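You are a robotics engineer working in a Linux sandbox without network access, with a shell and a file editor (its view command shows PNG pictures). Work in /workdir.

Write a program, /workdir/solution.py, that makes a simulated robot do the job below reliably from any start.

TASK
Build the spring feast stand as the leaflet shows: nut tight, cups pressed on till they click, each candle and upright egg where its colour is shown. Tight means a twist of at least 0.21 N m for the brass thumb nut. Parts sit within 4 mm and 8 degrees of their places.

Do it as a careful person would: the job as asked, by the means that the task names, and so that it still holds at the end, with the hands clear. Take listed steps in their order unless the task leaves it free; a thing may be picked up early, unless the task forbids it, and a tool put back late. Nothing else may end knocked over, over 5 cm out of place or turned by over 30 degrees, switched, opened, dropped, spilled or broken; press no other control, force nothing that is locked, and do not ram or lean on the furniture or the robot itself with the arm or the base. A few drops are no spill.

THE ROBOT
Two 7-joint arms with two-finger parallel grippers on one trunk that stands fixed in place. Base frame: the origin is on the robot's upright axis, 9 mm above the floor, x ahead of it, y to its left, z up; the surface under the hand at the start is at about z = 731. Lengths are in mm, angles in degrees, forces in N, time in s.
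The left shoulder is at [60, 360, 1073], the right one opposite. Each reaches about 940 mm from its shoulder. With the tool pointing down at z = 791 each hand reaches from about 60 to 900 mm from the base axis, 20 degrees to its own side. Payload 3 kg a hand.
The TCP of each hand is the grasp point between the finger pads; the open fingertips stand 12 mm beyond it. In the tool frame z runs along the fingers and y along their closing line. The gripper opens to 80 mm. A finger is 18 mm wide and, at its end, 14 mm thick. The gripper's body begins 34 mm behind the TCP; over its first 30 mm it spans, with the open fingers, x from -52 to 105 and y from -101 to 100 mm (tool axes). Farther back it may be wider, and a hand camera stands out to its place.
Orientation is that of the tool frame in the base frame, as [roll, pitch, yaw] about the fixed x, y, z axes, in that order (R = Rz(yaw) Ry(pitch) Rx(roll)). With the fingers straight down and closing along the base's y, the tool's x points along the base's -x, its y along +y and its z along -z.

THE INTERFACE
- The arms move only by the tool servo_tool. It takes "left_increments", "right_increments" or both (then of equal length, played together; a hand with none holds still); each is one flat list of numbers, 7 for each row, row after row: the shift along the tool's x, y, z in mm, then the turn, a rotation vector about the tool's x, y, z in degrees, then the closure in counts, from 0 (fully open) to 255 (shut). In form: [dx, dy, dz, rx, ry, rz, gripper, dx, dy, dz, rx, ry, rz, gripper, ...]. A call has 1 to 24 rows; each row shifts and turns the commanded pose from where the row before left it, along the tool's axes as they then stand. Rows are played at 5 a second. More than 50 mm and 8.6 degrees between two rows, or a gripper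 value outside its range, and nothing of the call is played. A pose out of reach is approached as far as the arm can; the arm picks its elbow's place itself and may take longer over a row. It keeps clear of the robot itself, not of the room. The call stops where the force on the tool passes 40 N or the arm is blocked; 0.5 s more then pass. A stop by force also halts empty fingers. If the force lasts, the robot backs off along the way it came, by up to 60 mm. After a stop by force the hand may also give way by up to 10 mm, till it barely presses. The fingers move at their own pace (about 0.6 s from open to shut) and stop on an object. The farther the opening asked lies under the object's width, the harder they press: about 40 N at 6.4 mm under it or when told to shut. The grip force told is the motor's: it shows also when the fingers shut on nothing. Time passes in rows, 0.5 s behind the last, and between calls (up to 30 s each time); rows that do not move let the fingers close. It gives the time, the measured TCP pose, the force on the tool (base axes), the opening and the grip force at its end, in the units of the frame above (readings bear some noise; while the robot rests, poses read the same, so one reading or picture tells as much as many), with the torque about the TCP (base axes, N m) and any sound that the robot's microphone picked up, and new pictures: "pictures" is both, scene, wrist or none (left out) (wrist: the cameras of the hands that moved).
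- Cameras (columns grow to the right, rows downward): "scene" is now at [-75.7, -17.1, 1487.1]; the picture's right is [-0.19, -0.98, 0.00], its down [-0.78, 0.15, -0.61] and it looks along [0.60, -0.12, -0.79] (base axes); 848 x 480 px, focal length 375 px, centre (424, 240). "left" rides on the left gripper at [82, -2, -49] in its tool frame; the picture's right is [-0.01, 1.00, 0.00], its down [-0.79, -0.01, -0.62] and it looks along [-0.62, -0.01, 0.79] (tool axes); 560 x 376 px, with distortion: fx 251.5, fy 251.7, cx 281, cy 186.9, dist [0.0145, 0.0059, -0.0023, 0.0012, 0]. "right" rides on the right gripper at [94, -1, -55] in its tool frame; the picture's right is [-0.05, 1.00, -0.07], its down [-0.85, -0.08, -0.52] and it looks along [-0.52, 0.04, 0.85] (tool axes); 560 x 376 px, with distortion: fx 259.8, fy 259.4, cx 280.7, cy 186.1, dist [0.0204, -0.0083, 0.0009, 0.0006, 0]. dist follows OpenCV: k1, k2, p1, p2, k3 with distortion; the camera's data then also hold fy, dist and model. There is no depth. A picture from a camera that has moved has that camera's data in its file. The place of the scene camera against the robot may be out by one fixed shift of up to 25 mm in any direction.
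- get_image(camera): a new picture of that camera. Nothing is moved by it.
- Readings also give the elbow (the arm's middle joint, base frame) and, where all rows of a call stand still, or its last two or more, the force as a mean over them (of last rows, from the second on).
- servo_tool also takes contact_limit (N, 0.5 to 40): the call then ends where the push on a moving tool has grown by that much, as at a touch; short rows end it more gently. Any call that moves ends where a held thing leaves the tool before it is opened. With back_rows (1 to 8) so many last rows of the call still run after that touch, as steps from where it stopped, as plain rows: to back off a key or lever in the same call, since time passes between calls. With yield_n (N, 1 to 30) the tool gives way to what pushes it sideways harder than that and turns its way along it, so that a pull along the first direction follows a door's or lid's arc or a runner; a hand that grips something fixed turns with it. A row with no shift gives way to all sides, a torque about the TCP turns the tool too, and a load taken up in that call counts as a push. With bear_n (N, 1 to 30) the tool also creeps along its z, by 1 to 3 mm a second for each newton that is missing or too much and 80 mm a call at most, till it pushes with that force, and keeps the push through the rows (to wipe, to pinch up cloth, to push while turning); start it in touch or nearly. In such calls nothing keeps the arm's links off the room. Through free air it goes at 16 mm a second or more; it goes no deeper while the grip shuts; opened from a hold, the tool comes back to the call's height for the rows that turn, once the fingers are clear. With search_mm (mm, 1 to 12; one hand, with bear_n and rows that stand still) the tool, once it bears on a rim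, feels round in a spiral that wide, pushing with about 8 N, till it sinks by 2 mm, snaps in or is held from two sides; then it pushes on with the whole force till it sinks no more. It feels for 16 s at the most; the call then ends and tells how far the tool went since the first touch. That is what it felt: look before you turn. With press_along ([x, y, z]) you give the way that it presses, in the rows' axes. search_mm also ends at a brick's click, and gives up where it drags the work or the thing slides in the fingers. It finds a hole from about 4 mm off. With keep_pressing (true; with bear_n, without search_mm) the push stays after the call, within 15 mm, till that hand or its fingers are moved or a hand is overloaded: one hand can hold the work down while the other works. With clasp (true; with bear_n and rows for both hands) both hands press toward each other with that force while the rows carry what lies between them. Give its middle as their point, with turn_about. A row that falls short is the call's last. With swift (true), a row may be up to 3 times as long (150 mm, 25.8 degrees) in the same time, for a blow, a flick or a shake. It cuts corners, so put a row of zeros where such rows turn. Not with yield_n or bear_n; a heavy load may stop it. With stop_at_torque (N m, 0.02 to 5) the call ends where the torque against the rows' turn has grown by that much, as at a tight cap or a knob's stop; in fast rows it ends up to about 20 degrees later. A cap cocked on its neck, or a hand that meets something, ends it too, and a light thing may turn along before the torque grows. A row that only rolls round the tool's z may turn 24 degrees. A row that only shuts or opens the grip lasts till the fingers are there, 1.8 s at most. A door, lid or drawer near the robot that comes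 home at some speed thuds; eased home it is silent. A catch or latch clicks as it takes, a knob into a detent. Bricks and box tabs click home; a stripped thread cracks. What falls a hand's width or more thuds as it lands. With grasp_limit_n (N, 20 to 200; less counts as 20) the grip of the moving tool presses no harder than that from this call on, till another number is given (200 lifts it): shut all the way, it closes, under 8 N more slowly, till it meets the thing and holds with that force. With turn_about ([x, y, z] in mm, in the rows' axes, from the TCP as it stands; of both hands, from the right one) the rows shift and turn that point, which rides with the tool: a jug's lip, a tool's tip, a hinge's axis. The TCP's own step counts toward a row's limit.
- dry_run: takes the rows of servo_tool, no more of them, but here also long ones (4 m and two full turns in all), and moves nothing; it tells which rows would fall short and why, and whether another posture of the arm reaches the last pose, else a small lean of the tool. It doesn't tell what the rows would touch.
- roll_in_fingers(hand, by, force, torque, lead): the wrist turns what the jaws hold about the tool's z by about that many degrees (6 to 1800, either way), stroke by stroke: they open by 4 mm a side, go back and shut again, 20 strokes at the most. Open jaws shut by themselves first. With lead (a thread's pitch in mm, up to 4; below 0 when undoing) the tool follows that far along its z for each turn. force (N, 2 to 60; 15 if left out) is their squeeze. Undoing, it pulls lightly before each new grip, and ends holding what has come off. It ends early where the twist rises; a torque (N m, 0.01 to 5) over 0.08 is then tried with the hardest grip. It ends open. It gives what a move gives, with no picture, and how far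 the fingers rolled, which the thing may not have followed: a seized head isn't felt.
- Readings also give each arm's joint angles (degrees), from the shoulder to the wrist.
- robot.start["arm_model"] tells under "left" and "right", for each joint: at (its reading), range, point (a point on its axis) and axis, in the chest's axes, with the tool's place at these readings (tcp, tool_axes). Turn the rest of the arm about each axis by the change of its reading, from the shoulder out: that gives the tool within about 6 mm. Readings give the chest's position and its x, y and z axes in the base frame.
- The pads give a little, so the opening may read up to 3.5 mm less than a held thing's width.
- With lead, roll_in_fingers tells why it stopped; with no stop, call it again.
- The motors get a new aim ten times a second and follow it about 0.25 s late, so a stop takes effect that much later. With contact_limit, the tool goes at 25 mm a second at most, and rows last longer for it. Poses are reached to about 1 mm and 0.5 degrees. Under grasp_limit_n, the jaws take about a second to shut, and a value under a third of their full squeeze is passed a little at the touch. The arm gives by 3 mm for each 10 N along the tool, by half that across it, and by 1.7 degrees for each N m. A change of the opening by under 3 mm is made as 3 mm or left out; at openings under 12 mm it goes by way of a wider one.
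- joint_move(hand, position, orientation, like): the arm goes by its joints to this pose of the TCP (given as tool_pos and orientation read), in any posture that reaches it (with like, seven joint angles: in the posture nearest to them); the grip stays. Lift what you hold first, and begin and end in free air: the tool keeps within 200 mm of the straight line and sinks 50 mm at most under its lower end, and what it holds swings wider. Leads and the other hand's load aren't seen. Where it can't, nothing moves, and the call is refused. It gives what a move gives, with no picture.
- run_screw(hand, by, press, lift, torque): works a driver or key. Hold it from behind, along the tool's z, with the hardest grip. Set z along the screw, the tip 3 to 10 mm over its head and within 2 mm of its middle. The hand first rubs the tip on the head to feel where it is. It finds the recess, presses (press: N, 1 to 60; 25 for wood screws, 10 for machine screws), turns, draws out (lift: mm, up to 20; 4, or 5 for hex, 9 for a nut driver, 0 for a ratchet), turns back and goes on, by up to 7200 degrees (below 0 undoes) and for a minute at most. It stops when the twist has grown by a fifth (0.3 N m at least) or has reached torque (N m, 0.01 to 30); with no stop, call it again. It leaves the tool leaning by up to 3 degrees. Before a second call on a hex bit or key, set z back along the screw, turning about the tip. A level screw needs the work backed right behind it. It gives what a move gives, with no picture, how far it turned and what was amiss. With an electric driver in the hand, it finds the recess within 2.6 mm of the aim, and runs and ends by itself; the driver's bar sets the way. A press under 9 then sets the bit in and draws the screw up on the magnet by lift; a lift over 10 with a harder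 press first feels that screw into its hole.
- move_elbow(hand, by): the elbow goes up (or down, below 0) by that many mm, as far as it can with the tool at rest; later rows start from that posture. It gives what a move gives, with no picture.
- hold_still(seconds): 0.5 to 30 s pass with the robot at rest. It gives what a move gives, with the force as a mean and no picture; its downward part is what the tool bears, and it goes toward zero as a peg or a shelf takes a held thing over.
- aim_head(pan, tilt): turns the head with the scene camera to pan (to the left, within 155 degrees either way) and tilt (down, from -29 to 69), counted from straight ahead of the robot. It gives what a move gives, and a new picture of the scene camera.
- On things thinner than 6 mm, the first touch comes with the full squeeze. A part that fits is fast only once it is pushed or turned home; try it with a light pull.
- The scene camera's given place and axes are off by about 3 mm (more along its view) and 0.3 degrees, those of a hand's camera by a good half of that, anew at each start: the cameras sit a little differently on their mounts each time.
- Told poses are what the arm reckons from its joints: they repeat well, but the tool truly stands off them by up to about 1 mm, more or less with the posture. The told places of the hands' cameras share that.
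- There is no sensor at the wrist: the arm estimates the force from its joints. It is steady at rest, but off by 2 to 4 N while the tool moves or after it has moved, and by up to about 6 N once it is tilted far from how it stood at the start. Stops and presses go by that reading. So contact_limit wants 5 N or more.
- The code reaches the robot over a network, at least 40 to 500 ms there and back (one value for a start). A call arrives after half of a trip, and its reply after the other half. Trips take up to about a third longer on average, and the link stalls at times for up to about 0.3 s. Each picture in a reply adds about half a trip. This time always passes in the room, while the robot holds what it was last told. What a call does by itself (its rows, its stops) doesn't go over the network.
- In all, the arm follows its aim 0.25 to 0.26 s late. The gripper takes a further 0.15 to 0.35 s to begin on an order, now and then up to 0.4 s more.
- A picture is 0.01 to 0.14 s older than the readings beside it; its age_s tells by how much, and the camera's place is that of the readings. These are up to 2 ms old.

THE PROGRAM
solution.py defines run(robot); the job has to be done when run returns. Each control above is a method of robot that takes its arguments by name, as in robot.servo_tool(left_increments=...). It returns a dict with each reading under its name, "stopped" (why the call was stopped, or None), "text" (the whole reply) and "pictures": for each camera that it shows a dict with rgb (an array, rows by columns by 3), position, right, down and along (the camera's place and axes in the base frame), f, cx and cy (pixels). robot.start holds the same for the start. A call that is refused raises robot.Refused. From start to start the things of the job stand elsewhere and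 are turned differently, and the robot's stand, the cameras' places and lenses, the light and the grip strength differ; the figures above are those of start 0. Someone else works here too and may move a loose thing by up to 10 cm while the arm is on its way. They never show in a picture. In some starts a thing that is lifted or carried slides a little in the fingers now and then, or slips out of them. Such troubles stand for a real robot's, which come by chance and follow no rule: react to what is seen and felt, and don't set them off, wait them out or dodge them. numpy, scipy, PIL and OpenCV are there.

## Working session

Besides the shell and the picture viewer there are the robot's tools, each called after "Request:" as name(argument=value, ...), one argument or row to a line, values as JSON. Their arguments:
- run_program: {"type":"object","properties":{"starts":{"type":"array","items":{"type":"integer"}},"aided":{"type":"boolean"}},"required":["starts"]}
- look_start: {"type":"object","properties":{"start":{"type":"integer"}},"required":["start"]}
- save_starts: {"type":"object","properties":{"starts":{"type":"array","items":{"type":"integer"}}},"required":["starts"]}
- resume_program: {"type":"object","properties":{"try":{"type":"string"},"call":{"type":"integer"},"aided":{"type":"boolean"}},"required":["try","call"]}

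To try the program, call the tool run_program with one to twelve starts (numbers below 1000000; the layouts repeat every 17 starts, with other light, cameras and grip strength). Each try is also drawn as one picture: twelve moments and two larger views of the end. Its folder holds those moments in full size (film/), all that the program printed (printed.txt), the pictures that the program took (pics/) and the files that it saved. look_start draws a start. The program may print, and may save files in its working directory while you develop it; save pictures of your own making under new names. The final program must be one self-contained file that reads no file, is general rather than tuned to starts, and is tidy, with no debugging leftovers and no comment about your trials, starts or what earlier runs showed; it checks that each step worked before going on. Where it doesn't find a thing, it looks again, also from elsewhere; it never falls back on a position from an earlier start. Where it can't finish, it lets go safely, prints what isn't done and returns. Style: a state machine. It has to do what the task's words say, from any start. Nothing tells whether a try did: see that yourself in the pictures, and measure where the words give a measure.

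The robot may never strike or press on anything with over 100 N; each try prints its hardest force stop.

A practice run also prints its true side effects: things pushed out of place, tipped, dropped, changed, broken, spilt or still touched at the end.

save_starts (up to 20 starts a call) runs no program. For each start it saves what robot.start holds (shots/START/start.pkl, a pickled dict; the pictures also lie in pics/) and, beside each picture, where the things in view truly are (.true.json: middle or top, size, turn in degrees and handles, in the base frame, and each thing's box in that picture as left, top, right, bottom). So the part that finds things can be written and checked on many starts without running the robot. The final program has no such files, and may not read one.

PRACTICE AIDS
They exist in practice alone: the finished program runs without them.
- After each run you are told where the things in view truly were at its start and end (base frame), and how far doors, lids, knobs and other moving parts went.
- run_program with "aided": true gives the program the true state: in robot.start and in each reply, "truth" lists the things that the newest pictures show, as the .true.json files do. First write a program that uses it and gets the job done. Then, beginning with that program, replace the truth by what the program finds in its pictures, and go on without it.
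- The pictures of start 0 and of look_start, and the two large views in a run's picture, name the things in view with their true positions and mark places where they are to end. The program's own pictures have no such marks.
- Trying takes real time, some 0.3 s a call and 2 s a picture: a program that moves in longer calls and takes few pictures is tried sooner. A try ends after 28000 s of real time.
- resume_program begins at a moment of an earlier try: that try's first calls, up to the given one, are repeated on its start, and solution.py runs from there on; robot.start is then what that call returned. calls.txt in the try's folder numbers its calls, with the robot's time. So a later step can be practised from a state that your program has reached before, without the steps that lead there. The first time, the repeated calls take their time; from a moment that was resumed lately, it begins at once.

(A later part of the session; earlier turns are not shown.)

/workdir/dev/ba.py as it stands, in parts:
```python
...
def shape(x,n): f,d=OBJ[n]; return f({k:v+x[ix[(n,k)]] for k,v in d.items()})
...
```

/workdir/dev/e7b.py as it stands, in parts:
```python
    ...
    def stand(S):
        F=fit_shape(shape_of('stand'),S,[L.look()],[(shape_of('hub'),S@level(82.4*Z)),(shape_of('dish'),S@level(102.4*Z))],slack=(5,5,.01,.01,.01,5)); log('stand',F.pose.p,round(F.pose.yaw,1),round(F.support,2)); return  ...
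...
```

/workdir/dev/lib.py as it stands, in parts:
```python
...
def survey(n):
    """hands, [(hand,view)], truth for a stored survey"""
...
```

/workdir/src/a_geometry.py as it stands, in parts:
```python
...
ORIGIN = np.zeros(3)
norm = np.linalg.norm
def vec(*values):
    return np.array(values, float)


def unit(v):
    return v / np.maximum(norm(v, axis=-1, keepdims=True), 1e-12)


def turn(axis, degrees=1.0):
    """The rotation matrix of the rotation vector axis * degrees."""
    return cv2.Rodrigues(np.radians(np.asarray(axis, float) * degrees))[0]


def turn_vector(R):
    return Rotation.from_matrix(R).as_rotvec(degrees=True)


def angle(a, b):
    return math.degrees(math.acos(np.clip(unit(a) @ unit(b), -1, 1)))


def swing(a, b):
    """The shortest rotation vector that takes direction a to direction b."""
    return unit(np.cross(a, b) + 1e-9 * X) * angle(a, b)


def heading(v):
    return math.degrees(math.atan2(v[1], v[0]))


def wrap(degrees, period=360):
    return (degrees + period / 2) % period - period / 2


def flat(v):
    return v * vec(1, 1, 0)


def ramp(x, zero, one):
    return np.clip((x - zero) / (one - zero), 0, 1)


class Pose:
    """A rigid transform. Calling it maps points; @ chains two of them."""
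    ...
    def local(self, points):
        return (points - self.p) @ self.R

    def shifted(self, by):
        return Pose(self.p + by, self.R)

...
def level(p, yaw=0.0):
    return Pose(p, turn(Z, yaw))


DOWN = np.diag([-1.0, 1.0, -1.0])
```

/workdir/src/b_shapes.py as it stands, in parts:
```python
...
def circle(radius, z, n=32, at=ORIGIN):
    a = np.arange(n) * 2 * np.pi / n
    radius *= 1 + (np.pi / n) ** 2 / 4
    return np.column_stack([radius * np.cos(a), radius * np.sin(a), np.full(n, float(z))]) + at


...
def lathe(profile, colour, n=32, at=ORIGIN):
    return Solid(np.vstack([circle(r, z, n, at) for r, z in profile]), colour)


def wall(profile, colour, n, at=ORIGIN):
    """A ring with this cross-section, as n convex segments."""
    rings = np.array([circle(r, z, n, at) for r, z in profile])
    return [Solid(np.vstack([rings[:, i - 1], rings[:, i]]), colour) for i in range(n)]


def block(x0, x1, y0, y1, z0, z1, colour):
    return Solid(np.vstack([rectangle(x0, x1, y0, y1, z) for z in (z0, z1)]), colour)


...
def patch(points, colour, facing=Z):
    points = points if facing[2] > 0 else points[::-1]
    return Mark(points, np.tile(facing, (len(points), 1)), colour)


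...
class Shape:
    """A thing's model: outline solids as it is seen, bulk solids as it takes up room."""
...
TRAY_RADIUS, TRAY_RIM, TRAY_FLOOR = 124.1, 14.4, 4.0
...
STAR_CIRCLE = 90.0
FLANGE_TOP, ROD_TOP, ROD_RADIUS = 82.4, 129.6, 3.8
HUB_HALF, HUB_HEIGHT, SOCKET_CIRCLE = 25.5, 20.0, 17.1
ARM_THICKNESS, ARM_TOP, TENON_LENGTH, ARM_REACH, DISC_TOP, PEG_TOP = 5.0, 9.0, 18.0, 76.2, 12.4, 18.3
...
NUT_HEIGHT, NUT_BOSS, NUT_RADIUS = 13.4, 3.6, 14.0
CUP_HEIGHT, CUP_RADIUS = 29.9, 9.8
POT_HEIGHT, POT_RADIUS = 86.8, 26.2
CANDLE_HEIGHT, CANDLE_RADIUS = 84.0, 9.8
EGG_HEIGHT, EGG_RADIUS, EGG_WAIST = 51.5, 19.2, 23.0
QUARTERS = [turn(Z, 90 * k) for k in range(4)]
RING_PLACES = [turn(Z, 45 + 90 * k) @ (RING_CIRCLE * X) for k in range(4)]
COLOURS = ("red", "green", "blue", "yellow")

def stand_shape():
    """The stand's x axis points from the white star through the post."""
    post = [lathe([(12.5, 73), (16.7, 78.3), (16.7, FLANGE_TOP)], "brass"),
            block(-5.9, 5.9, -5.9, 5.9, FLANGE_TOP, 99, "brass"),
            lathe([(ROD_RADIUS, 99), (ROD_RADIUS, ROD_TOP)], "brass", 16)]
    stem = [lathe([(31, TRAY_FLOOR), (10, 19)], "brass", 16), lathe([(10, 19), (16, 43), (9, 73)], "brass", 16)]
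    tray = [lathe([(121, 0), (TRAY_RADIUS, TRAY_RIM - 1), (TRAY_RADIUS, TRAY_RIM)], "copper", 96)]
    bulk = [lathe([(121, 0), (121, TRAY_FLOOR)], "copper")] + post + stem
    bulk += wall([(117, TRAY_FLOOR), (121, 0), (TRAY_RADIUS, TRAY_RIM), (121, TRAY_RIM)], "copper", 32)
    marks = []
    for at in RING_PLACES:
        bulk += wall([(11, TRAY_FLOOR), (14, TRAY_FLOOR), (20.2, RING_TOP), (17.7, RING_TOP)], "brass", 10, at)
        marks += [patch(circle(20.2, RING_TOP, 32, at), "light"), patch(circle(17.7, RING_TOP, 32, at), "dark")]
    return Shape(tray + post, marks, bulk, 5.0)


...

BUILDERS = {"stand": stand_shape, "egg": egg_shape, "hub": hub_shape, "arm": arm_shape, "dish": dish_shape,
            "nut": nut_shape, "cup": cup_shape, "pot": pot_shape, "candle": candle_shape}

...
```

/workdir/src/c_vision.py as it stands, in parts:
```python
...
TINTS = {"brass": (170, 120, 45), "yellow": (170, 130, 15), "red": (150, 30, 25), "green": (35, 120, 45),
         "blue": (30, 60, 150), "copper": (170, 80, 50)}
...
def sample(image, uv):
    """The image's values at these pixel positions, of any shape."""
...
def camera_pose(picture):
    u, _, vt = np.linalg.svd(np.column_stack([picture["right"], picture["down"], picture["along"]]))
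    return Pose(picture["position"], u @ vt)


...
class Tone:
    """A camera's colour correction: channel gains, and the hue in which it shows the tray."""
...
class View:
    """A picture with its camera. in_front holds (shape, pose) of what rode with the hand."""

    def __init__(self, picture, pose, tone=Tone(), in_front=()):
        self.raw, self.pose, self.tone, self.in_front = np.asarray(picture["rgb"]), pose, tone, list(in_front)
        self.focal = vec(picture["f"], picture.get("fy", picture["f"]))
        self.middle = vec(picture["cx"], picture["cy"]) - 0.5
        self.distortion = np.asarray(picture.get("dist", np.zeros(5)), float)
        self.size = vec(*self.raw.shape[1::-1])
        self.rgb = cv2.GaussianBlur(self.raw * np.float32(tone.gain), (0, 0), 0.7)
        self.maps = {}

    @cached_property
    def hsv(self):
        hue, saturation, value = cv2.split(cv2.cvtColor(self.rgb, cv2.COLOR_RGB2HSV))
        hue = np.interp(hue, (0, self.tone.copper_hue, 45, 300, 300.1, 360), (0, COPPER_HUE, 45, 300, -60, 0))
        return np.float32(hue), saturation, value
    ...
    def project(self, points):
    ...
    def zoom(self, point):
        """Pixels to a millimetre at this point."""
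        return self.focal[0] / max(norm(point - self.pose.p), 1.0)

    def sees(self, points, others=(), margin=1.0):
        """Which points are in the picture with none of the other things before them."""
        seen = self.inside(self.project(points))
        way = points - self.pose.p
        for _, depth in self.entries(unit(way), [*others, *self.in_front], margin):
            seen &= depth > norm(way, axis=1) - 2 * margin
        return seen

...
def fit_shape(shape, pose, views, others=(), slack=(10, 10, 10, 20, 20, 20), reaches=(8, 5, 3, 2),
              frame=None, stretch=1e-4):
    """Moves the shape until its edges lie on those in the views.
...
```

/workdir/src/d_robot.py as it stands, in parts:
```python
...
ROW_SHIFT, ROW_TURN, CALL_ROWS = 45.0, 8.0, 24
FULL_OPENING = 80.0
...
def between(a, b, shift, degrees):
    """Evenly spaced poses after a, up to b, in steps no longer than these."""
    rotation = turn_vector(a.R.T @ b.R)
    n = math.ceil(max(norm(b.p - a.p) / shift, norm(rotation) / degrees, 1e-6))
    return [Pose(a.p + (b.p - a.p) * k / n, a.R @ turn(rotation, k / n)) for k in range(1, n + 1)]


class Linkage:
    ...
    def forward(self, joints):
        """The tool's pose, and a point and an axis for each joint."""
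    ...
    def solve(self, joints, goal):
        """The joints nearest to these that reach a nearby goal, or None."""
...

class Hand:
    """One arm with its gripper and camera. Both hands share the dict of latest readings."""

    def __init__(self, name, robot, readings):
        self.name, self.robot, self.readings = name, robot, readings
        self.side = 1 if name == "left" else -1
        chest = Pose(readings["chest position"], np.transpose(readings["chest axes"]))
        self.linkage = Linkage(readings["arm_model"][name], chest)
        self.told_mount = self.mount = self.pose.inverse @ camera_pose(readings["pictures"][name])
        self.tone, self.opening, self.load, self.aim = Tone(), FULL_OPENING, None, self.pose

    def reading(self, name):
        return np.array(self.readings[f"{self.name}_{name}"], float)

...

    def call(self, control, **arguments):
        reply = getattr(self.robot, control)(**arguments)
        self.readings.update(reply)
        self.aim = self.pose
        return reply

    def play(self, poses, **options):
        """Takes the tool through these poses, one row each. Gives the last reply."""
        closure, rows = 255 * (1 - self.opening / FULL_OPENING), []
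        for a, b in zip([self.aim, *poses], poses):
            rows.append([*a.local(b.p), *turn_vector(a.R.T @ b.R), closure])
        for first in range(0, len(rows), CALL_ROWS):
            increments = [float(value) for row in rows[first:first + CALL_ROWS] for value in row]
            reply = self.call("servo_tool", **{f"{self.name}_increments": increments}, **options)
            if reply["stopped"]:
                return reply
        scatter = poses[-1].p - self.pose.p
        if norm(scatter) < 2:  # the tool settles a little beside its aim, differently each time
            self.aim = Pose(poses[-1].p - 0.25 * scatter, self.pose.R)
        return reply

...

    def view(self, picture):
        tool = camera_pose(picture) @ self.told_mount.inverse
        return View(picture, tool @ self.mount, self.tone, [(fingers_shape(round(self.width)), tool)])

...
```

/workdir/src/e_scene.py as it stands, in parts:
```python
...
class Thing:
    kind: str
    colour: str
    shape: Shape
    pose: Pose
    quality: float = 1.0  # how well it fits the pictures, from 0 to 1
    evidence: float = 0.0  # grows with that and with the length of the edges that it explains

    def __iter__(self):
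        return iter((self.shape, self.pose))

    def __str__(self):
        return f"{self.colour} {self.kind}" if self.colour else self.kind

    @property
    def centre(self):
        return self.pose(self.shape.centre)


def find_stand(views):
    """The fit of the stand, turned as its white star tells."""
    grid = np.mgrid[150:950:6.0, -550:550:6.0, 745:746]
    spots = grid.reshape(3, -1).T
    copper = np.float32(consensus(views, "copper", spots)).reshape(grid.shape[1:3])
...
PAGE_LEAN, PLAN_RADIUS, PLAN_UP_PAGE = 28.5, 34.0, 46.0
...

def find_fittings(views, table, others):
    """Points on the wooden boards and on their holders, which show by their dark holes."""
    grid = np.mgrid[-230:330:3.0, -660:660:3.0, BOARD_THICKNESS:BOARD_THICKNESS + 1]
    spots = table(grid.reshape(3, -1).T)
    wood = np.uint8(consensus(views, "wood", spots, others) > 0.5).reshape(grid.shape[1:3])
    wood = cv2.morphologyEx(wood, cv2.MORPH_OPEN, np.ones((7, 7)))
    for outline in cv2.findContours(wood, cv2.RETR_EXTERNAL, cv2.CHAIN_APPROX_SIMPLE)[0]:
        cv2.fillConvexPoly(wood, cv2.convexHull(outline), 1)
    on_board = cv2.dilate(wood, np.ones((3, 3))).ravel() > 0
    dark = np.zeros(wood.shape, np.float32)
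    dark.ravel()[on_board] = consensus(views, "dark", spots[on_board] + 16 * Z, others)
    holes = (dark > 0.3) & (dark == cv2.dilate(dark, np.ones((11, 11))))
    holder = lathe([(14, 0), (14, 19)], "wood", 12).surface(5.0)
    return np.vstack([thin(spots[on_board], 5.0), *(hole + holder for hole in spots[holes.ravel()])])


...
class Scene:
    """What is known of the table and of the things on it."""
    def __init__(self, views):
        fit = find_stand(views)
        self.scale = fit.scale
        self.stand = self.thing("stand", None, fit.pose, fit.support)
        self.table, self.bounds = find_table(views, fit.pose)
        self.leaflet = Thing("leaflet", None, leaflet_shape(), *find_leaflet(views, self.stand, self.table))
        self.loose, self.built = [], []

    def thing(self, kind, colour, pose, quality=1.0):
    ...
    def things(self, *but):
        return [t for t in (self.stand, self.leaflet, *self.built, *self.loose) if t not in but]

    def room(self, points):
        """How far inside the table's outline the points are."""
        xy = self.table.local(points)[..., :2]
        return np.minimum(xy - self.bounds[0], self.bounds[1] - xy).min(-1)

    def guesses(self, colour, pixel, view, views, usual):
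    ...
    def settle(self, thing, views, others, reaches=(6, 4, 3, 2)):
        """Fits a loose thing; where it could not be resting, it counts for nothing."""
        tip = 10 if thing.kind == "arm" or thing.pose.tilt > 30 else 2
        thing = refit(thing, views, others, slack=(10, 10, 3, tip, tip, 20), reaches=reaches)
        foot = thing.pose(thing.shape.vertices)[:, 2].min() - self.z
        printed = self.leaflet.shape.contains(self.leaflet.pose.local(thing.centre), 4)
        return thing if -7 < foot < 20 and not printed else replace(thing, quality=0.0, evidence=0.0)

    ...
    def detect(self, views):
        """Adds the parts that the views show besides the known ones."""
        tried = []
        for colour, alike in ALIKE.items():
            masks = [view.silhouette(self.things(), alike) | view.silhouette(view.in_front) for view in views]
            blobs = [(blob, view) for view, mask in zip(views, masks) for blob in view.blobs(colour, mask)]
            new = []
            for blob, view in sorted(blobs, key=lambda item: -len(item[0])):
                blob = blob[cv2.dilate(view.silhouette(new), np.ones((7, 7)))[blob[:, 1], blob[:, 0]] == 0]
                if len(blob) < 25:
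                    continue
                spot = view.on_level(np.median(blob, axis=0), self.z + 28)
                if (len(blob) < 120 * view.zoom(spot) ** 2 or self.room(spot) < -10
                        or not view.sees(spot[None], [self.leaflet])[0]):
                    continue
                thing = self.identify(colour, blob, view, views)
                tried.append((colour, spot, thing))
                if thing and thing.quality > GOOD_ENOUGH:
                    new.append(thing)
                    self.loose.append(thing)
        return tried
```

View /workdir/v/a.png

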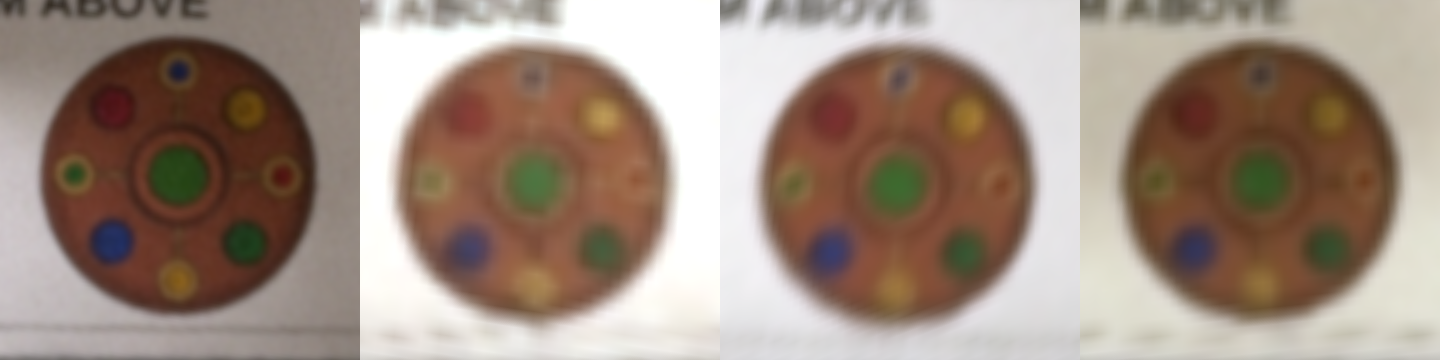

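```bash
cd /workdir && python3 - <<'E'
s=open('/workdir/src/c_vision.py').read()
s=s.replace('''        self.rgb = cv2.GaussianBlur(self.raw * np.float32(tone.gain), (0, 0), 0.7)
        self.maps = {}
''','''        self.maps = {}

    @cached_property
    def rgb(self):
        return cv2.GaussianBlur(self.raw * np.float32(self.tone.gain), (0, 0), 0.7)
''')
s=s.replace('"""A picture with its camera. in_front holds (shape, pose) of what rode with the hand."""','"""A picture with its camera. in_front holds the (shape, pose) of the fingers."""')
open('/workdir/src/c_vision.py','w').write(s)

s=open('/workdir/src/b_shapes.py').read()
a=s.index('def stand_shape'); b=s.index('    stem = [')
s=s[:a]+'''def post_shape():
    return Shape([lathe([(12.5, 73), (16.7, 78.3), (16.7, FLANGE_TOP)], "brass"),
                  block(-5.9, 5.9, -5.9, 5.9, FLANGE_TOP, 99, "brass"),
                  lathe([(ROD_RADIUS, 99), (ROD_RADIUS, ROD_TOP)], "brass", 16)])


def stand_shape():
    """The stand's x axis points from the white star through the post."""
    post = post_shape().outline
'''+s[b:]
s=s.replace('''    marks = []
    for at in RING''','''    marks = [patch(circle(10.5, TRAY_FLOOR, 16, -STAR_CIRCLE * X), "white")]
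    for at in RING''').replace('''BUILDERS = {"stand": stand_shape, "egg": egg_shape, "hub": hub_shape, "arm": arm_shape, "dish": dish_shape,
            "nut"''','''BUILDERS = {"stand": stand_shape, "post": post_shape, "egg": egg_shape, "hub": hub_shape, "arm": arm_shape,
            "dish": dish_shape, "nut"''')
open('/workdir/src/b_shapes.py','w').write(s)

s=open('/workdir/src/d_robot.py').read()
s=s.replace('''        self.told_mount = self.mount = self.pose.inverse @ camera_pose(readings["pictures"][name])
        self.tone, self.opening, self.load, self.aim = Tone(), FULL_OPENING, None, self.pose
''','''        self.lens = readings["pictures"][name]
        self.told_mount = self.mount = self.pose.inverse @ camera_pose(self.lens)
        self.tone, self.opening, self.aim = Tone(), FULL_OPENING, self.pose
        self.load, self.hold = None, Pose()  # the thing in the fingers, and its pose in the tool's frame
''')
s=s.replace('''        self.aim = self.pose
        return reply
''','''        self.aim = self.pose
        if self.load:
            self.load.pose = self.pose @ self.hold
        return reply
''')
s=s.replace('''        closure, rows = 255 * (1 - self.opening / FULL_OPENING), []
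''','''        closure, rows = 255 * (1 - self.opening / FULL_OPENING), []
        doubt = 0.25 + 0.65 * ramp(norm(poses[-1].p - self.aim.p), 20, 250)
''').replace('poses[-1].p - 0.25 * scatter','poses[-1].p - doubt * scatter')
s=s.replace('''    def view(self, picture):
        tool = camera_pose(picture) @ self.told_mount.inverse
''','''    def view(self, picture, tool=None):
        tool = tool or camera_pose(picture) @ self.told_mount.inverse
''')
s=s.replace('''    def call(self, control''','''    @property
    def joints(self):
        return self.reading("joint angles")

    @property
    def force(self):
        return self.reading("wrist_force")

    def call(self, control''')
s=s.replace('''

class Hand:''','''
    def forearm(self, joints):
        """The middles of balls that cover the forearm and the wrist."""
        tool, points, axes = self.forward(joints)
        return np.vstack([np.linspace(points[3], points[4], 5), points[4] + 65 * axes[5], points[4] - 65 * axes[5],
                          tool(-230 * Z)])


class Hand:''')
open('/workdir/src/d_robot.py','w').write(s)

s=open('/workdir/src/e_scene.py').read()
s=s.replace('''    holes = (dark > 0.3) & (dark == cv2.dilate(dark, np.ones((11, 11))))
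''','''    parts = cKDTree(np.vstack([pose(shape.cloud)[:, :2] for shape, pose in others]))
    dark.ravel()[parts.query(spots[:, :2], distance_upper_bound=10)[0] < 10] = 0
    holes = (dark > 0.25) & (dark == cv2.dilate(dark, np.ones((15, 15))))
''')
s=s.replace('''def find_fittings(''','''def read_colours(view, leaflet, places):
    """The colours that the picture from above shows at four places of the stand, or None if unclear."""
    disc = Shape([lathe([(PLAN_RADIUS, -0.1), (PLAN_RADIUS, 0)], "copper", 48)])
    fit = fit_shape(disc, leaflet.pose, [view], (), (4, 4, 4, 1, 1, 0.01), frame=leaflet.pose)
    tints, likeness = unit(vec(*(TINTS[colour] for colour in COLOURS))), []
    for place in places:
        dot = fit.pose(circle(1.2, 0, 8, turn(Z, 90) @ flat(place) * PLAN_RADIUS / TRAY_RADIUS))
        likeness.append(tints @ unit(sample(view.rgb, view.project(dot)).mean(0)))
    ranked = sorted((np.trace(vec(*likeness)[:, order]), order) for order in itertools.permutations(range(4)))
    clear = fit.support > 0.6 and ranked[-1][0] > max(3.6, ranked[-2][0] + 0.04)
    return [COLOURS[k] for k in ranked[-1][1]] if clear else None


def find_fittings(''')
s=s.replace('''        self.loose, self.built = [], []
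''','''        self.loose, self.built, self.fittings = [], [], np.zeros((0, 3))
''')
s=s.replace('''    def room(self, points):
        """How far inside the table's outline the points are."""
        xy = self.table.local(points)[..., :2]
        return np.minimum(xy - self.bounds[0], self.bounds[1] - xy).min(-1)
''','''    def room(self, points, front=0.0):
        """How far inside the table's outline the points are, with the front edge moved out by that much."""
        xy = self.table.local(points)[..., :2]
        return np.minimum(xy - self.bounds[0] + (front, 0), self.bounds[1] - xy).min(-1)

    def move_stand(self, pose):
        move = pose @ self.stand.pose.inverse
        for thing in (self.stand, *self.built):
            thing.pose = move @ thing.pose
''')
s=s.replace('''        return thing if -7 < foot < 20 and not printed else replace(thing, quality=0.0, evidence=0.0)''','''        resting = -7 < foot < 20 and self.room(thing.centre) > 0 and not printed
        return thing if resting else replace(thing, quality=0.0, evidence=0.0)''')
s=s.replace('''        tried = []
''','').replace('''                tried.append((colour, spot, thing))
''','').replace('''        return tried
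''','''
    def review(self, views):
        """Brings the loose things up to date with fresh views."""
        for thing in list(self.loose):
            others, core = self.things(thing), thing.pose(thing.shape.core)
            showing = [view for view in views if view.zoom(thing.centre) > 0.6 and view.sees(core, others).mean() > 0.7]
            if showing:
                fresh = self.settle(thing, showing, others)
                if len(showing) > 1 and fresh.quality > 0.65 and fresh.pose.tilt < 30:
                    thing.pose, thing.quality = fresh.pose, fresh.quality
                elif len(showing) > 1 or fresh.quality < 0.25:
                    self.loose.remove(thing)
        self.detect(views)
''')
open('/workdir/src/e_scene.py','w').write(s)
E
cat > src/f_plan.py <<'E'
# ---------------------------------------------------------------- planning

# Boxes in the tool's frame, each by two opposite corners: palm, body, both cameras, bracket and wrist.
HAND_BODY = [[(-22, -103, -60), (22, 103, -33)], [(-33, -104, -108), (33, 104, -52)],
             [(-55, -19, -90), (-30, 19, -45)], [(62, -30, -100), (114, 30, -40)],
             [(30, -27, -115), (90, 27, -60)], [(-92, -65, -290), (55, 65, -115)]]
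FINGER = [[(-9, 0, -7), (9, 14.5, 12)], [(-10.5, 5, -17), (10.5, 21, -7)], [(-10.5, 8, -34), (10.5, 27, -17)]]
CORNERS = vec(*itertools.product((-1, 1), repeat=3))
CARRY_HEIGHT = 112.0  # over the table: clear of any loose part, wherever it stands
WALL_GAP = 25.0  # walls may stand this close beyond the table's sides and back
LINK_RADIUS = 65.0


def hand_boxes(opening, load=None):
    """The middles and half sizes of boxes round the hand and these points of its load."""
    fingers = [(vec(*box) + opening / 2 * Y) * (1, side, 1) for box in FINGER for side in (-1, 1)]
    boxes = vec(*HAND_BODY, *fingers, *([] if load is None else [(load.min(0), load.max(0))]))
    return boxes.mean(1), np.abs(boxes[:, 1] - boxes[:, 0]) / 2


def box_distance(points, boxes):
    beyond = np.abs(points[:, None] - boxes[0]) - boxes[1]
    return (norm(np.maximum(beyond, 0), axis=2) + np.minimum(beyond.max(2), 0)).min(1)


def box_corners(boxes):
    return (boxes[0][:, None] + boxes[1][:, None] * CORNERS).reshape(-1, 3)


def spin_of(R):
    """How far a tool is turned about the vertical, from DOWN."""
    upright = turn(swing(R[:, 2], -Z)) @ R
    return wrap(heading(upright[:, 1]) - 90)


def glide(a, b, long_way, bow):
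    """Rows from a to b that turn about the vertical, on a line bowed forward by that much."""
    spins = spin_of(a.R), spin_of(b.R)
    by = wrap(spins[1] - spins[0])
    by -= long_way * math.copysign(360, by)
    lean = turn_vector((turn(Z, by) @ a.R).T @ b.R)
    n = math.ceil(max((norm(b.p - a.p) + np.pi * bow) / ROW_SHIFT, (abs(by) + norm(lean)) / ROW_TURN, 1))
    return [Pose(a.p + (b.p - a.p) * t + bow * math.sin(np.pi * t) * X, turn(Z, by * t) @ a.R @ turn(lean, t))
            for t in np.arange(1, n + 1) / n]


@dataclass
class Grip:
    """How a kind of part is taken."""
    points: list  # between the pads, in the part's frame
    backs: tuple  # how far the TCP may stay behind such a point
    width: float
    squeeze: float
    slope: float = 0.0  # of the faces that the pads lie on
    symmetry: int = 15  # the part is the same again after this turn about its axis


GRIPS = {
    "egg": Grip([EGG_WAIST * Z], (4,), 2 * EGG_RADIUS, 35),
    "hub": Grip([13 * Z], (4, 7), 2 * HUB_HALF, 40, symmetry=90),
    "arm": Grip([vec(6, 0, 5.5)], (7.5, 10), ARM_THICKNESS, 40, symmetry=360),
    "dish": Grip([vec(0, 43.6, 22.5)], (7,), 4, 40, slope=12.5),
    "nut": Grip([8.5 * Z], (6, 9), 2 * NUT_RADIUS, 40),
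    "cup": Grip([21 * Z], (3.5, 7), 2 * CUP_RADIUS, 40),
    "pot": Grip([62 * Z, 68 * Z], (4,), 2 * POT_RADIUS, 20),
    "candle": Grip([64 * Z], (4, 7), 2 * CANDLE_RADIUS, 25),
}


def grasps(kind, scale):
    """Poses of the tool in the part's frame, with their cost, cheapest first."""
    grip, found = GRIPS[kind], []
    for (i, point), (j, back) in itertools.product(enumerate(grip.points), enumerate(grip.backs)):
        for lean in (0, *(side * by for by in (12, 24, 35, 43, 50, 58, 66) for side in (1, -1))):
            tool = Pose(scale * point, turn(X, -grip.slope) @ turn(Y, lean) @ DOWN) @ Pose(-back * Z)
            found.append((0.7 * abs(lean) + 6 * bool(lean) + 8 * (i + j), tool))
    return sorted(found, key=lambda item: item[0])


@dataclass
class Transfer:
    """A way to move a part: the tool's pose and opening to take it, and where it then goes."""
    cost: float
    tool: Pose
    opening: float
    place: object


class Planner:
    """Finds poses and paths for one hand that keep clear of the scene as it is now."""

    CELL = 40.0

    def __init__(self, scene, hand, ignore=(), variety=0):
        self.scene, self.hand, self.things = scene, hand, scene.things(*ignore)
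        self.variety, self.random = variety, np.random.default_rng(variety)
        clouds = [pose(shape.cloud) for shape, pose in self.things] + [scene.fittings]
        self.points = np.vstack(clouds)
        self.owner = np.repeat(np.arange(len(clouds)), [len(cloud) for cloud in clouds])
        cells, index = np.unique(np.round(self.points / self.CELL), axis=0, return_inverse=True)
        self.cells, self.cell_of = cells * self.CELL, index.ravel()
        self.boxes = hand_boxes(hand.width, hand.hold(hand.load.shape.vertices) if hand.load else None)

    def jitter(self):
        """A random cost, so that a step that failed is next tried in another way."""
        return 8 * min(self.variety, 4) * self.random.random()

    def gaps(self, tool, boxes, reach):
        """The distances from the boxes to each thing, to the fittings, and to the table or a wall."""
        near = (box_distance(tool.local(self.cells), boxes) < reach + 0.87 * self.CELL)[self.cell_of]
        gaps = np.full(len(self.things) + 2, float(reach))
        np.minimum.at(gaps, self.owner[near], box_distance(tool.local(self.points[near]), boxes))
        corners = tool(box_corners(boxes))
        gaps[-1] = min(corners[:, 2].min() - self.scene.z, self.scene.room(corners, 1000).min() + WALL_GAP)
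        return gaps

    def crowding(self, tool, boxes):
        """A cost that grows as things come near the hand; infinite where it would touch."""
        *things, fittings, room = self.gaps(tool, boxes, 12)
        if min(*things, room) < 0.4:
            return math.inf
        return 40 * np.sum(ramp(vec(*things), 12, 0) ** 2) + 30 * ramp(fittings, 2, -3)

    def strain(self, tool):
        """A cost for a wrist that is turned far, or lies very near to the shoulder or far from it."""
        way = tool(-210 * Z) - self.hand.linkage.points[0]
        return (abs(wrap(spin_of(tool.R) - 0.6 * heading(way))) / 20
                + 30 * ramp(norm(way), 330, 230) + 30 * ramp(norm(way), 720, 820))

    def follow(self, joints, poses):
        """The joints after these poses, or None where the arm can't go or would hit something."""
        for pose in poses[::-2][::-1]:
            joints = self.hand.linkage.solve(joints, pose)
            if joints is None:
                return None
            balls = self.hand.linkage.forearm(joints)
            gap = min(norm(balls[:, None] - self.cells, axis=2).min() - 10, balls[:, 2].min() - self.scene.z,
                      self.scene.room(balls, 1000).min() + WALL_GAP)
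            if gap < LINK_RADIUS:
                return None
        return joints

    def route(self, goal, then=(), boxes=None):
        """Rows up, over everything and down to the goal, from where the arm can go on to the further poses."""
        start, boxes = self.hand.aim, boxes or self.boxes
        onward = [p for a, b in zip([goal, *then], then) for p in between(a, b, ROW_SHIFT, ROW_TURN)]
        corners = box_corners(boxes)
        for bow, long_way in ((0, False), (0, True), (130, False), (130, True)):
            across = [start, *glide(start, goal, long_way, bow)]
            floor = max(self.scene.z + CARRY_HEIGHT - (corners @ pose.R[2]).min() for pose in across)
            for height in floor + np.arange(0, 280, 25):
                raised = [pose.shifted(max(height - pose.p[2], 0) * Z) for pose in across]
                if all(self.gaps(pose, boxes, 24).min() >= 24 for pose in raised):
                    break
            up, down = (between(a, b, 30, ROW_TURN) for a, b in ((start, raised[0]), (raised[-1], goal)))
            rows = up + raised[1:] + down
            if (self.follow(self.hand.joints, rows + onward) is not None
                    and all(self.gaps(pose, boxes, 2).min() > 1 for pose in rows[len(up):])):
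                return rows
        return None

    def viewpoint(self, points, screens, earlier, R=None, distance=150):
        """Rows to a pose that shows the points past the screens, from another side than the earlier views."""
        hand, middle, options = self.hand, points.mean(0), []
        turns = [turn(Z, spin) @ turn(Y, lean) @ DOWN for spin in range(-120, 121, 30) for lean in (0, 25, -20)]
        for tool_R in turns if R is None else [R, *turns]:
            effort = norm(turn_vector(tool_R.T @ (hand.pose.R if R is None else R))) / (25 if R is None else 4)
            for offset in itertools.product((-45, 0, 45), (-55, 0, 55), (60, 85, 110, 140, 180, 230, 290)):
                tool = Pose(middle - tool_R @ offset, tool_R)
                sight = middle - tool(hand.mount.p)
                apart = min((angle(sight, middle - view.pose.p) for view in earlier), default=90)
                glare = ramp(angle(sight, -Z), 25, 10)
                options.append((effort + self.strain(tool) + abs(norm(sight) - distance) / 6 + max(35 - apart, 0)
                                + 10 * glare + max(angle(sight, -Z) - 45, 0) / 3 + 2 * (offset[1] == 0)
                                + norm(tool.p - hand.pose.p) / 150 + self.jitter(), tool))
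        best, corners = (math.inf, None), box_corners(self.boxes)
        for cost, tool in sorted(options, key=lambda option: option[0]):
            if cost >= best[0] - 3:
                break
            if tool(corners)[:, 2].min() > self.scene.z + CARRY_HEIGHT and self.gaps(tool, self.boxes, 16).min() >= 16:
                load = [(hand.load.shape, tool @ hand.hold)] if hand.load else []
                cost += 60 * (1 - hand.view(hand.lens, tool).sees(points, [*screens, *load]).mean())
                rows = cost < best[0] - 3 and self.route(tool)
                if rows:
                    best = cost, rows
        return best[1]

    def takes(self, thing, grasp):
        """The free tool poses for this grasp of the thing: (cost, pose, opening)."""
        grip, pose, found = GRIPS[thing.kind], thing.pose, []
        spins = np.arange(0, 360, grip.symmetry)
        if pose.tilt > 25 and grip.symmetry < 90:  # the fingers have to close along the table
            spins = heading(pose.R[2]) + vec(0, 180)
        for spare, cost in ((18, 0), (10, 8)):
            opening = grip.width * self.scene.scale + spare
            boxes = hand_boxes(opening)
            for spin in spins:
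                tool = pose @ level(ORIGIN, spin) @ grasp
                if tool.R[2, 2] < -0.3:
                    found.append((cost + self.crowding(tool, boxes) + self.strain(tool) + self.jitter(), tool, opening))
        return sorted((take for take in found if take[0] < math.inf), key=lambda take: take[0])

    def puts(self, kind, grasp, places):
        """The places at which there is room to let go of a part in this grasp: (cost, tool pose, place)."""
        boxes = hand_boxes(GRIPS[kind].width * self.scene.scale + 10)
        found = [(place.cost + self.crowding(tool, boxes) + self.strain(tool) + self.jitter(), tool, place)
                 for place in places for tool in [place.pose @ grasp]]
        return sorted((put for put in found if put[0] < math.inf), key=lambda put: put[0])

    def first_in_reach(self, options, opening):
        """The first of the (cost, tool pose, ...) that the hand can get to, from above and behind."""
        for option in options[:14]:
            tool = option[1]
            if self.route(tool @ Pose(-45 * Z), [tool, tool.shifted(70 * Z)], hand_boxes(opening)):
                return option
        return None

    def transfer(self, thing, places):
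        """The best way to take the thing to one of the places, or None."""
        best, width = None, GRIPS[thing.kind].width * self.scene.scale
        for cost, grasp in grasps(thing.kind, self.scene.scale):
            if best and cost + 10 > best.cost:
                break
            if box_distance(grasp.local(thing.shape.cloud), hand_boxes(width + 3)).min() < 0.3:
                continue
            take = self.first_in_reach(self.takes(thing, grasp), width + 18)
            if take and (not best or cost + take[0] < best.cost):
                put = self.first_in_reach(self.puts(thing.kind, grasp, places), width + 10)
                if put and (not best or cost + take[0] + put[0] / 2 < best.cost):
                    best = Transfer(cost + take[0] + put[0] / 2, take[1], take[2], put[2])
        return best


E
cat > dev/t7.py <<'E'
exec(open('/workdir/dev/lib.py').read())
from types import SimpleNamespace as NS
for n in map(int,sys.argv[1:]):
    H,V,T=survey(n); sc=Scene(V); sc.detect(V); sc.fittings=find_fittings(V,sc.table,sc.things()); s=sc.scale; out=[]
    A=[Pose(R@X*SOCKET_CIRCLE*s+102.4*s*Z,R) for R in QUARTERS]; C=[a@Pose(s*vec(ARM_REACH,0,DISC_TOP)) for a in A]
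    seats=[('egg',c,Pose(s*(p+4*Z))) for c,p in zip(COLOURS,RING_PLACES)]+[('hub',None,Pose(82.4*s*Z))]+[('arm',None,a) for a in A]+[('dish',None,Pose(102.4*s*Z)),('nut',None,Pose(117.2*s*Z))]+[('cup',None,c) for c in C]+[('pot',None,Pose(117.2*s*Z))]+[('candle',c,p@Pose(10*s*Z)) for c,p in zip(COLOURS,C)]
    for k,c,p in seats:
        th=max([t for t in sc.loose if (t.kind,t.colour)==(k,c)],key=lambda t:t.quality); h=H['left' if th.centre[1]>sc.stand.pose.p[1] else 'right']; t0=time.time()
        if th.pose.tilt<6 and k!='arm': th.pose=level(th.pose.p,th.pose.yaw)
        P=sc.stand.pose@p; tr=Planner(sc,h,[th]).transfer(th,[NS(cost=0,pose=P@level(ORIGIN,a)) for a in range(0,360,GRIPS[k].symmetry)])
        out.append(f'{k[:3]}:'+(f'{tr.cost:.0f}/{180-tr.tool.tilt:.0f}' if tr else f'FAIL{th.centre.round()}{th.pose.tilt:.0f}')+(f'({time.time()-t0:.0f}s)' if time.time()-t0>3 else ''))
        sc.loose.remove(th); th.pose=P; sc.built.append(th)
    print(n,*out,flush=True)
E
python3 dev/t7.py 0 2 3 4 5 6 > /tmp/o1 2>&1 & python3 dev/t7.py 1 11 13 16 7 8; wait; cat /tmp/o1
```

```text
1 egg:19/0 egg:31/12 egg:10/0 egg:24/0 hub:11/0 arm:24/16 arm:56/31 arm:FAIL[717. 236. 747.]7 arm:FAIL[315. 348. 752.]10 dis:1/12 nut:34/12(7s) cup:0/0 cup:55/12 cup:0/0 cup:31/24(5s) pot:FAIL[634. 125. 756.]82 can:1/0 can:3/0 can:0/0 can:0/0
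11 egg:13/0 egg:27/0 egg:8/0 egg:9/0 hub:17/0 arm:18/6 arm:41/19 arm:49/7 arm:50/24 dis:0/12 nut:32/0 cup:1/0 cup:2/0 cup:0/0 cup:43/12 pot:0/0 can:2/0 can:3/0 can:1/0 can:0/0
13 egg:7/0 egg:11/0 egg:34/24(5s) egg:24/0 hub:15/0 arm:23/7 arm:56/31 arm:44/19 arm:55/7 dis:1/12 nut:18/0 cup:6/0 cup:0/0 cup:0/0 cup:23/12(3s) pot:0/0 can:0/0 can:0/0 can:2/0 can:1/0
16 egg:FAIL[ 721. -176.  748.]95 egg:11/0 egg:9/0 egg:9/0 hub:17/0 arm:26/6 arm:52/31 arm:75/18 arm:40/7 dis:0/12 nut:16/0 cup:2/0 cup:0/0 cup:23/12 cup:0/0 pot:0/0 can:0/0 can:2/0 can:1/0 can:0/0
7 egg:17/6 egg:52/0(6s) egg:24/12 egg:13/0 hub:36/24(5s) arm:48/5 arm:FAIL[285. 252. 772.]7 arm:28/8 arm:25/7 dis:2/12 nut:FAIL[275. 189. 757.]0(27s) cup:31/12(4s) cup:0/0 cup:0/0 cup:1/0 pot:FAIL[236.  62. 783.]93 can:2/0 can:1/0 can:0/0 can:0/0
8 egg:12/0 egg:26/12 egg:8/9 egg:7/0 hub:FAIL[343. 251. 761.]0(9s) arm:24/7 arm:49/5 arm:26/1 arm:27/7 dis:0/12 nut:34/12(9s) cup:0/0 cup:0/0 cup:8/0 cup:27/12 pot:0/0 can:0/0 can:1/0 can:1/0 can:0/0
0 egg:FAIL[ 225. -412.  759.]103 egg:31/0 egg:7/0 egg:27/12 hub:24/0 arm:24/2 arm:28/1 arm:22/23 arm:23/7 dis:0/12 nut:13/0 cup:27/0 cup:3/0 cup:0/0 cup:30/12 pot:0/0 can:2/0 can:1/0 can:0/0 can:0/0
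2 egg:9/0 egg:15/0 egg:13/0 egg:7/0 hub:15/0 arm:20/6 arm:37/19 arm:23/6 arm:FAIL[531. 185. 751.]8 dis:1/12 nut:32/12(4s) cup:23/12 cup:0/0 cup:31/12 cup:5/0 pot:FAIL[807. 413. 753.]85(12s) can:1/0 can:0/0 can:0/0 can:0/0
3 egg:49/24(7s) egg:32/0 egg:35/24(6s) egg:8/0 hub:42/24 arm:21/7 arm:49/31 arm:25/6 arm:33/7 dis:1/12 nut:33/12(4s) cup:0/0 cup:0/0 cup:23/12 cup:40/24(6s) pot:0/0 can:2/0 can:0/0 can:0/0 can:0/0
4 egg:19/0 egg:29/0 egg:7/8 egg:9/0 hub:14/0 arm:FAIL[566. 276. 757.]7 arm:22/7 arm:24/7 arm:FAIL[540.  98. 755.]1 dis:3/12 nut:16/0 cup:0/0 cup:0/0 cup:28/12 cup:0/0 pot:0/0 can:1/0 can:0/0 can:0/0 can:0/0
Traceback (most recent call last):
  File "/workdir/dev/t7.py", line 8, in <module>
    th=max([t for t in sc.loose if (t.kind,t.colour)==(k,c)],key=lambda t:t.quality); h=H['left' if th.centre[1]>sc.stand.pose.p[1] else 'right']; t0=time.time()
ValueError: max() iterable argument is empty
```

```bash
cd /workdir && python3 - <<'E'
s=open('/workdir/src/f_plan.py').read()
s=s.replace('''        for lean in (0, *(side * by for by in (12, 24, 35, 43, 50, 58, 66) for side in (1, -1))):
            tool = Pose(scale * point, turn(X, -grip.slope) @ turn(Y, lean) @ DOWN) @ Pose(-back * Z)
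''','''        for lean, flip in itertools.product(LEANS, (180, 0) if flat(point).any() else (0,)):
            tool = Pose(scale * point, turn(X, -grip.slope) @ turn(Y, lean) @ DOWN) @ level(-back * Z, flip)
''').replace('''def grasps(kind''','''LEANS = (0, *(side * by for by in (12, 24, 35, 43, 50, 58, 66) for side in (1, -1)))


def grasps(kind''').replace('}\n\n\nLEANS','}\nLEANS')
open('/workdir/src/f_plan.py','w').write(s)
s=open('/workdir/dev/t7.py').read()
s=s.replace("        th=max(","        if not [t for t in sc.loose if (t.kind,t.colour)==(k,c)]: out.append(f'NO {k}'); continue\n        th=max(")
s=s.replace("        sc.loose.remove(th);","""        if not tr or tr.cost>45 or tr.tool.tilt<160:
            pl=Planner(sc,h,[th]); why=[]
            for g in [g for c_,g in grasps(k,s) if c_==0]:
                tk=pl.takes(th,g); pt=pl.puts(k,g,[NS(cost=0,pose=P@level(ORIGIN,a)) for a in range(0,360,GRIPS[k].symmetry)]); r=pl.first_in_reach(tk,30); r2=pl.first_in_reach(pt,30)
                gp=pl.gaps(th.pose@g,hand_boxes(GRIPS[k].width+10),12)
                why.append(f"{len(tk)},{r and round(r[0])},{len(pt)},{r2 and round(r2[0])},{[str(t) for t,x in zip(pl.things+['fit','room'],gp) if x<2]}")
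            out[-1]+=f'{th.centre[:2].round()}{why}'
        else: out.pop()
        sc.loose.remove(th);""").replace("f'FAIL{th.centre.round()}{","f'FAIL{")
s=s.replace("    H,V,T=survey(n); sc=Scene(V); sc.detect(V); sc.fittings=find_fittings(V,sc.table,sc.things()); s=sc.scale; out=[]","""    H,V,T=survey(n); out=[]
    if os.path.exists(f'/tmp/sc{n}.pkl'): sc=pickle.load(open(f'/tmp/sc{n}.pkl','rb'))
    else:
        sc=Scene(V); sc.detect(V); sc.loose=[t for k,c,m in PARTS for t in sorted([t for t in sc.loose if (t.kind,t.colour)==(k,c)],key=lambda t:-t.quality)[:m]]
        sc.fittings=find_fittings(V,sc.table,sc.things()); pickle.dump(sc,open(f'/tmp/sc{n}.pkl','wb'))
    s=sc.scale""").replace("print(n,*out,flush=True)","print(n,*out,flush=True,sep='\\n  ')")
open('/workdir/dev/t7.py','w').write(s)
E
python3 dev/t7.py 0 2 3 4 5 6 > /tmp/o1 2>&1 & python3 dev/t7.py 1 11 13 16 7 8 | tr -d "\"'"; wait; cat /tmp/o1| tr -d "\"'"
```

```text
1
  arm:48/31[798. 311.][0,None,1,43,[leaflet], 0,None,1,None,[leaflet]]
  arm:FAIL7[717. 236.][0,None,1,40,[leaflet], 0,None,1,47,[leaflet]]
  arm:FAIL10(5s)[315. 348.][2,None,1,None,[fit], 2,None,1,43,[fit]]
  cup:55/12[ 487. -428.][6,69,24,0,[yellow candle, fit]]
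  cup:31/24(5s)[ 274. -232.][48,None,24,0,[]]
  pot:FAIL82[634. 125.][0,None,24,0,[stand, leaflet, red egg, fit, room]]
11
  arm:49/7[689. 190.][2,None,1,35,[], 2,27,1,43,[]]
  arm:50/24[412. 269.][2,37,1,None,[pot], 0,None,1,38,[pot]]
13
  egg:34/24(4s)[ 309. -497.][48,None,9,14,[]]
16
  egg:FAIL95[ 721. -176.][0,None,13,17,[leaflet, room]]
7
  egg:49/12(4s)[ 462. -276.][3,43,13,18,[yellow egg]]
  hub:36/24(5s)[331. 335.][8,None,4,19,[]]
  arm:FAIL7(5s)[285. 252.][2,None,1,41,[], 2,None,1,None,[]]
  nut:FAIL0(22s)[275. 189.][22,None,24,34,[pot, room]]
  pot:FAIL93[236.  62.][0,None,24,0,[stand, green egg, fit, room]]
8
  hub:FAIL0(10s)[343. 251.][4,None,4,25,[]]
0
  egg:FAIL103[ 225. -412.][0,None,13,14,[room]]
  arm:22/23[596.   1.][2,9,1,38,[], 2,0,1,43,[]]
2
  arm:FAIL8[531. 185.][0,None,1,None,[arm], 0,None,1,39,[arm]]
  pot:FAIL85(12s)[807. 413.][0,None,24,0,[room]]
3
  egg:49/24(7s)[ 304. -443.][32,None,13,16,[fit]]
  egg:35/24(6s)[ 302. -235.][48,None,13,15,[]]
  hub:42/24[429. 153.][0,None,4,21,[pot]]
  cup:40/24(6s)[ 349. -310.][48,None,24,0,[fit]]
4
  arm:FAIL7[566. 276.][0,None,1,44,[arm], 0,None,1,38,[arm]]
5
  cup:FAIL101[330. -50.][0,None,24,0,[fit, room]]
  NO pot
6
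  NO dish
  cup:129/12[ 602. -227.][0,None,24,0,[cup, blue candle, fit]]
```

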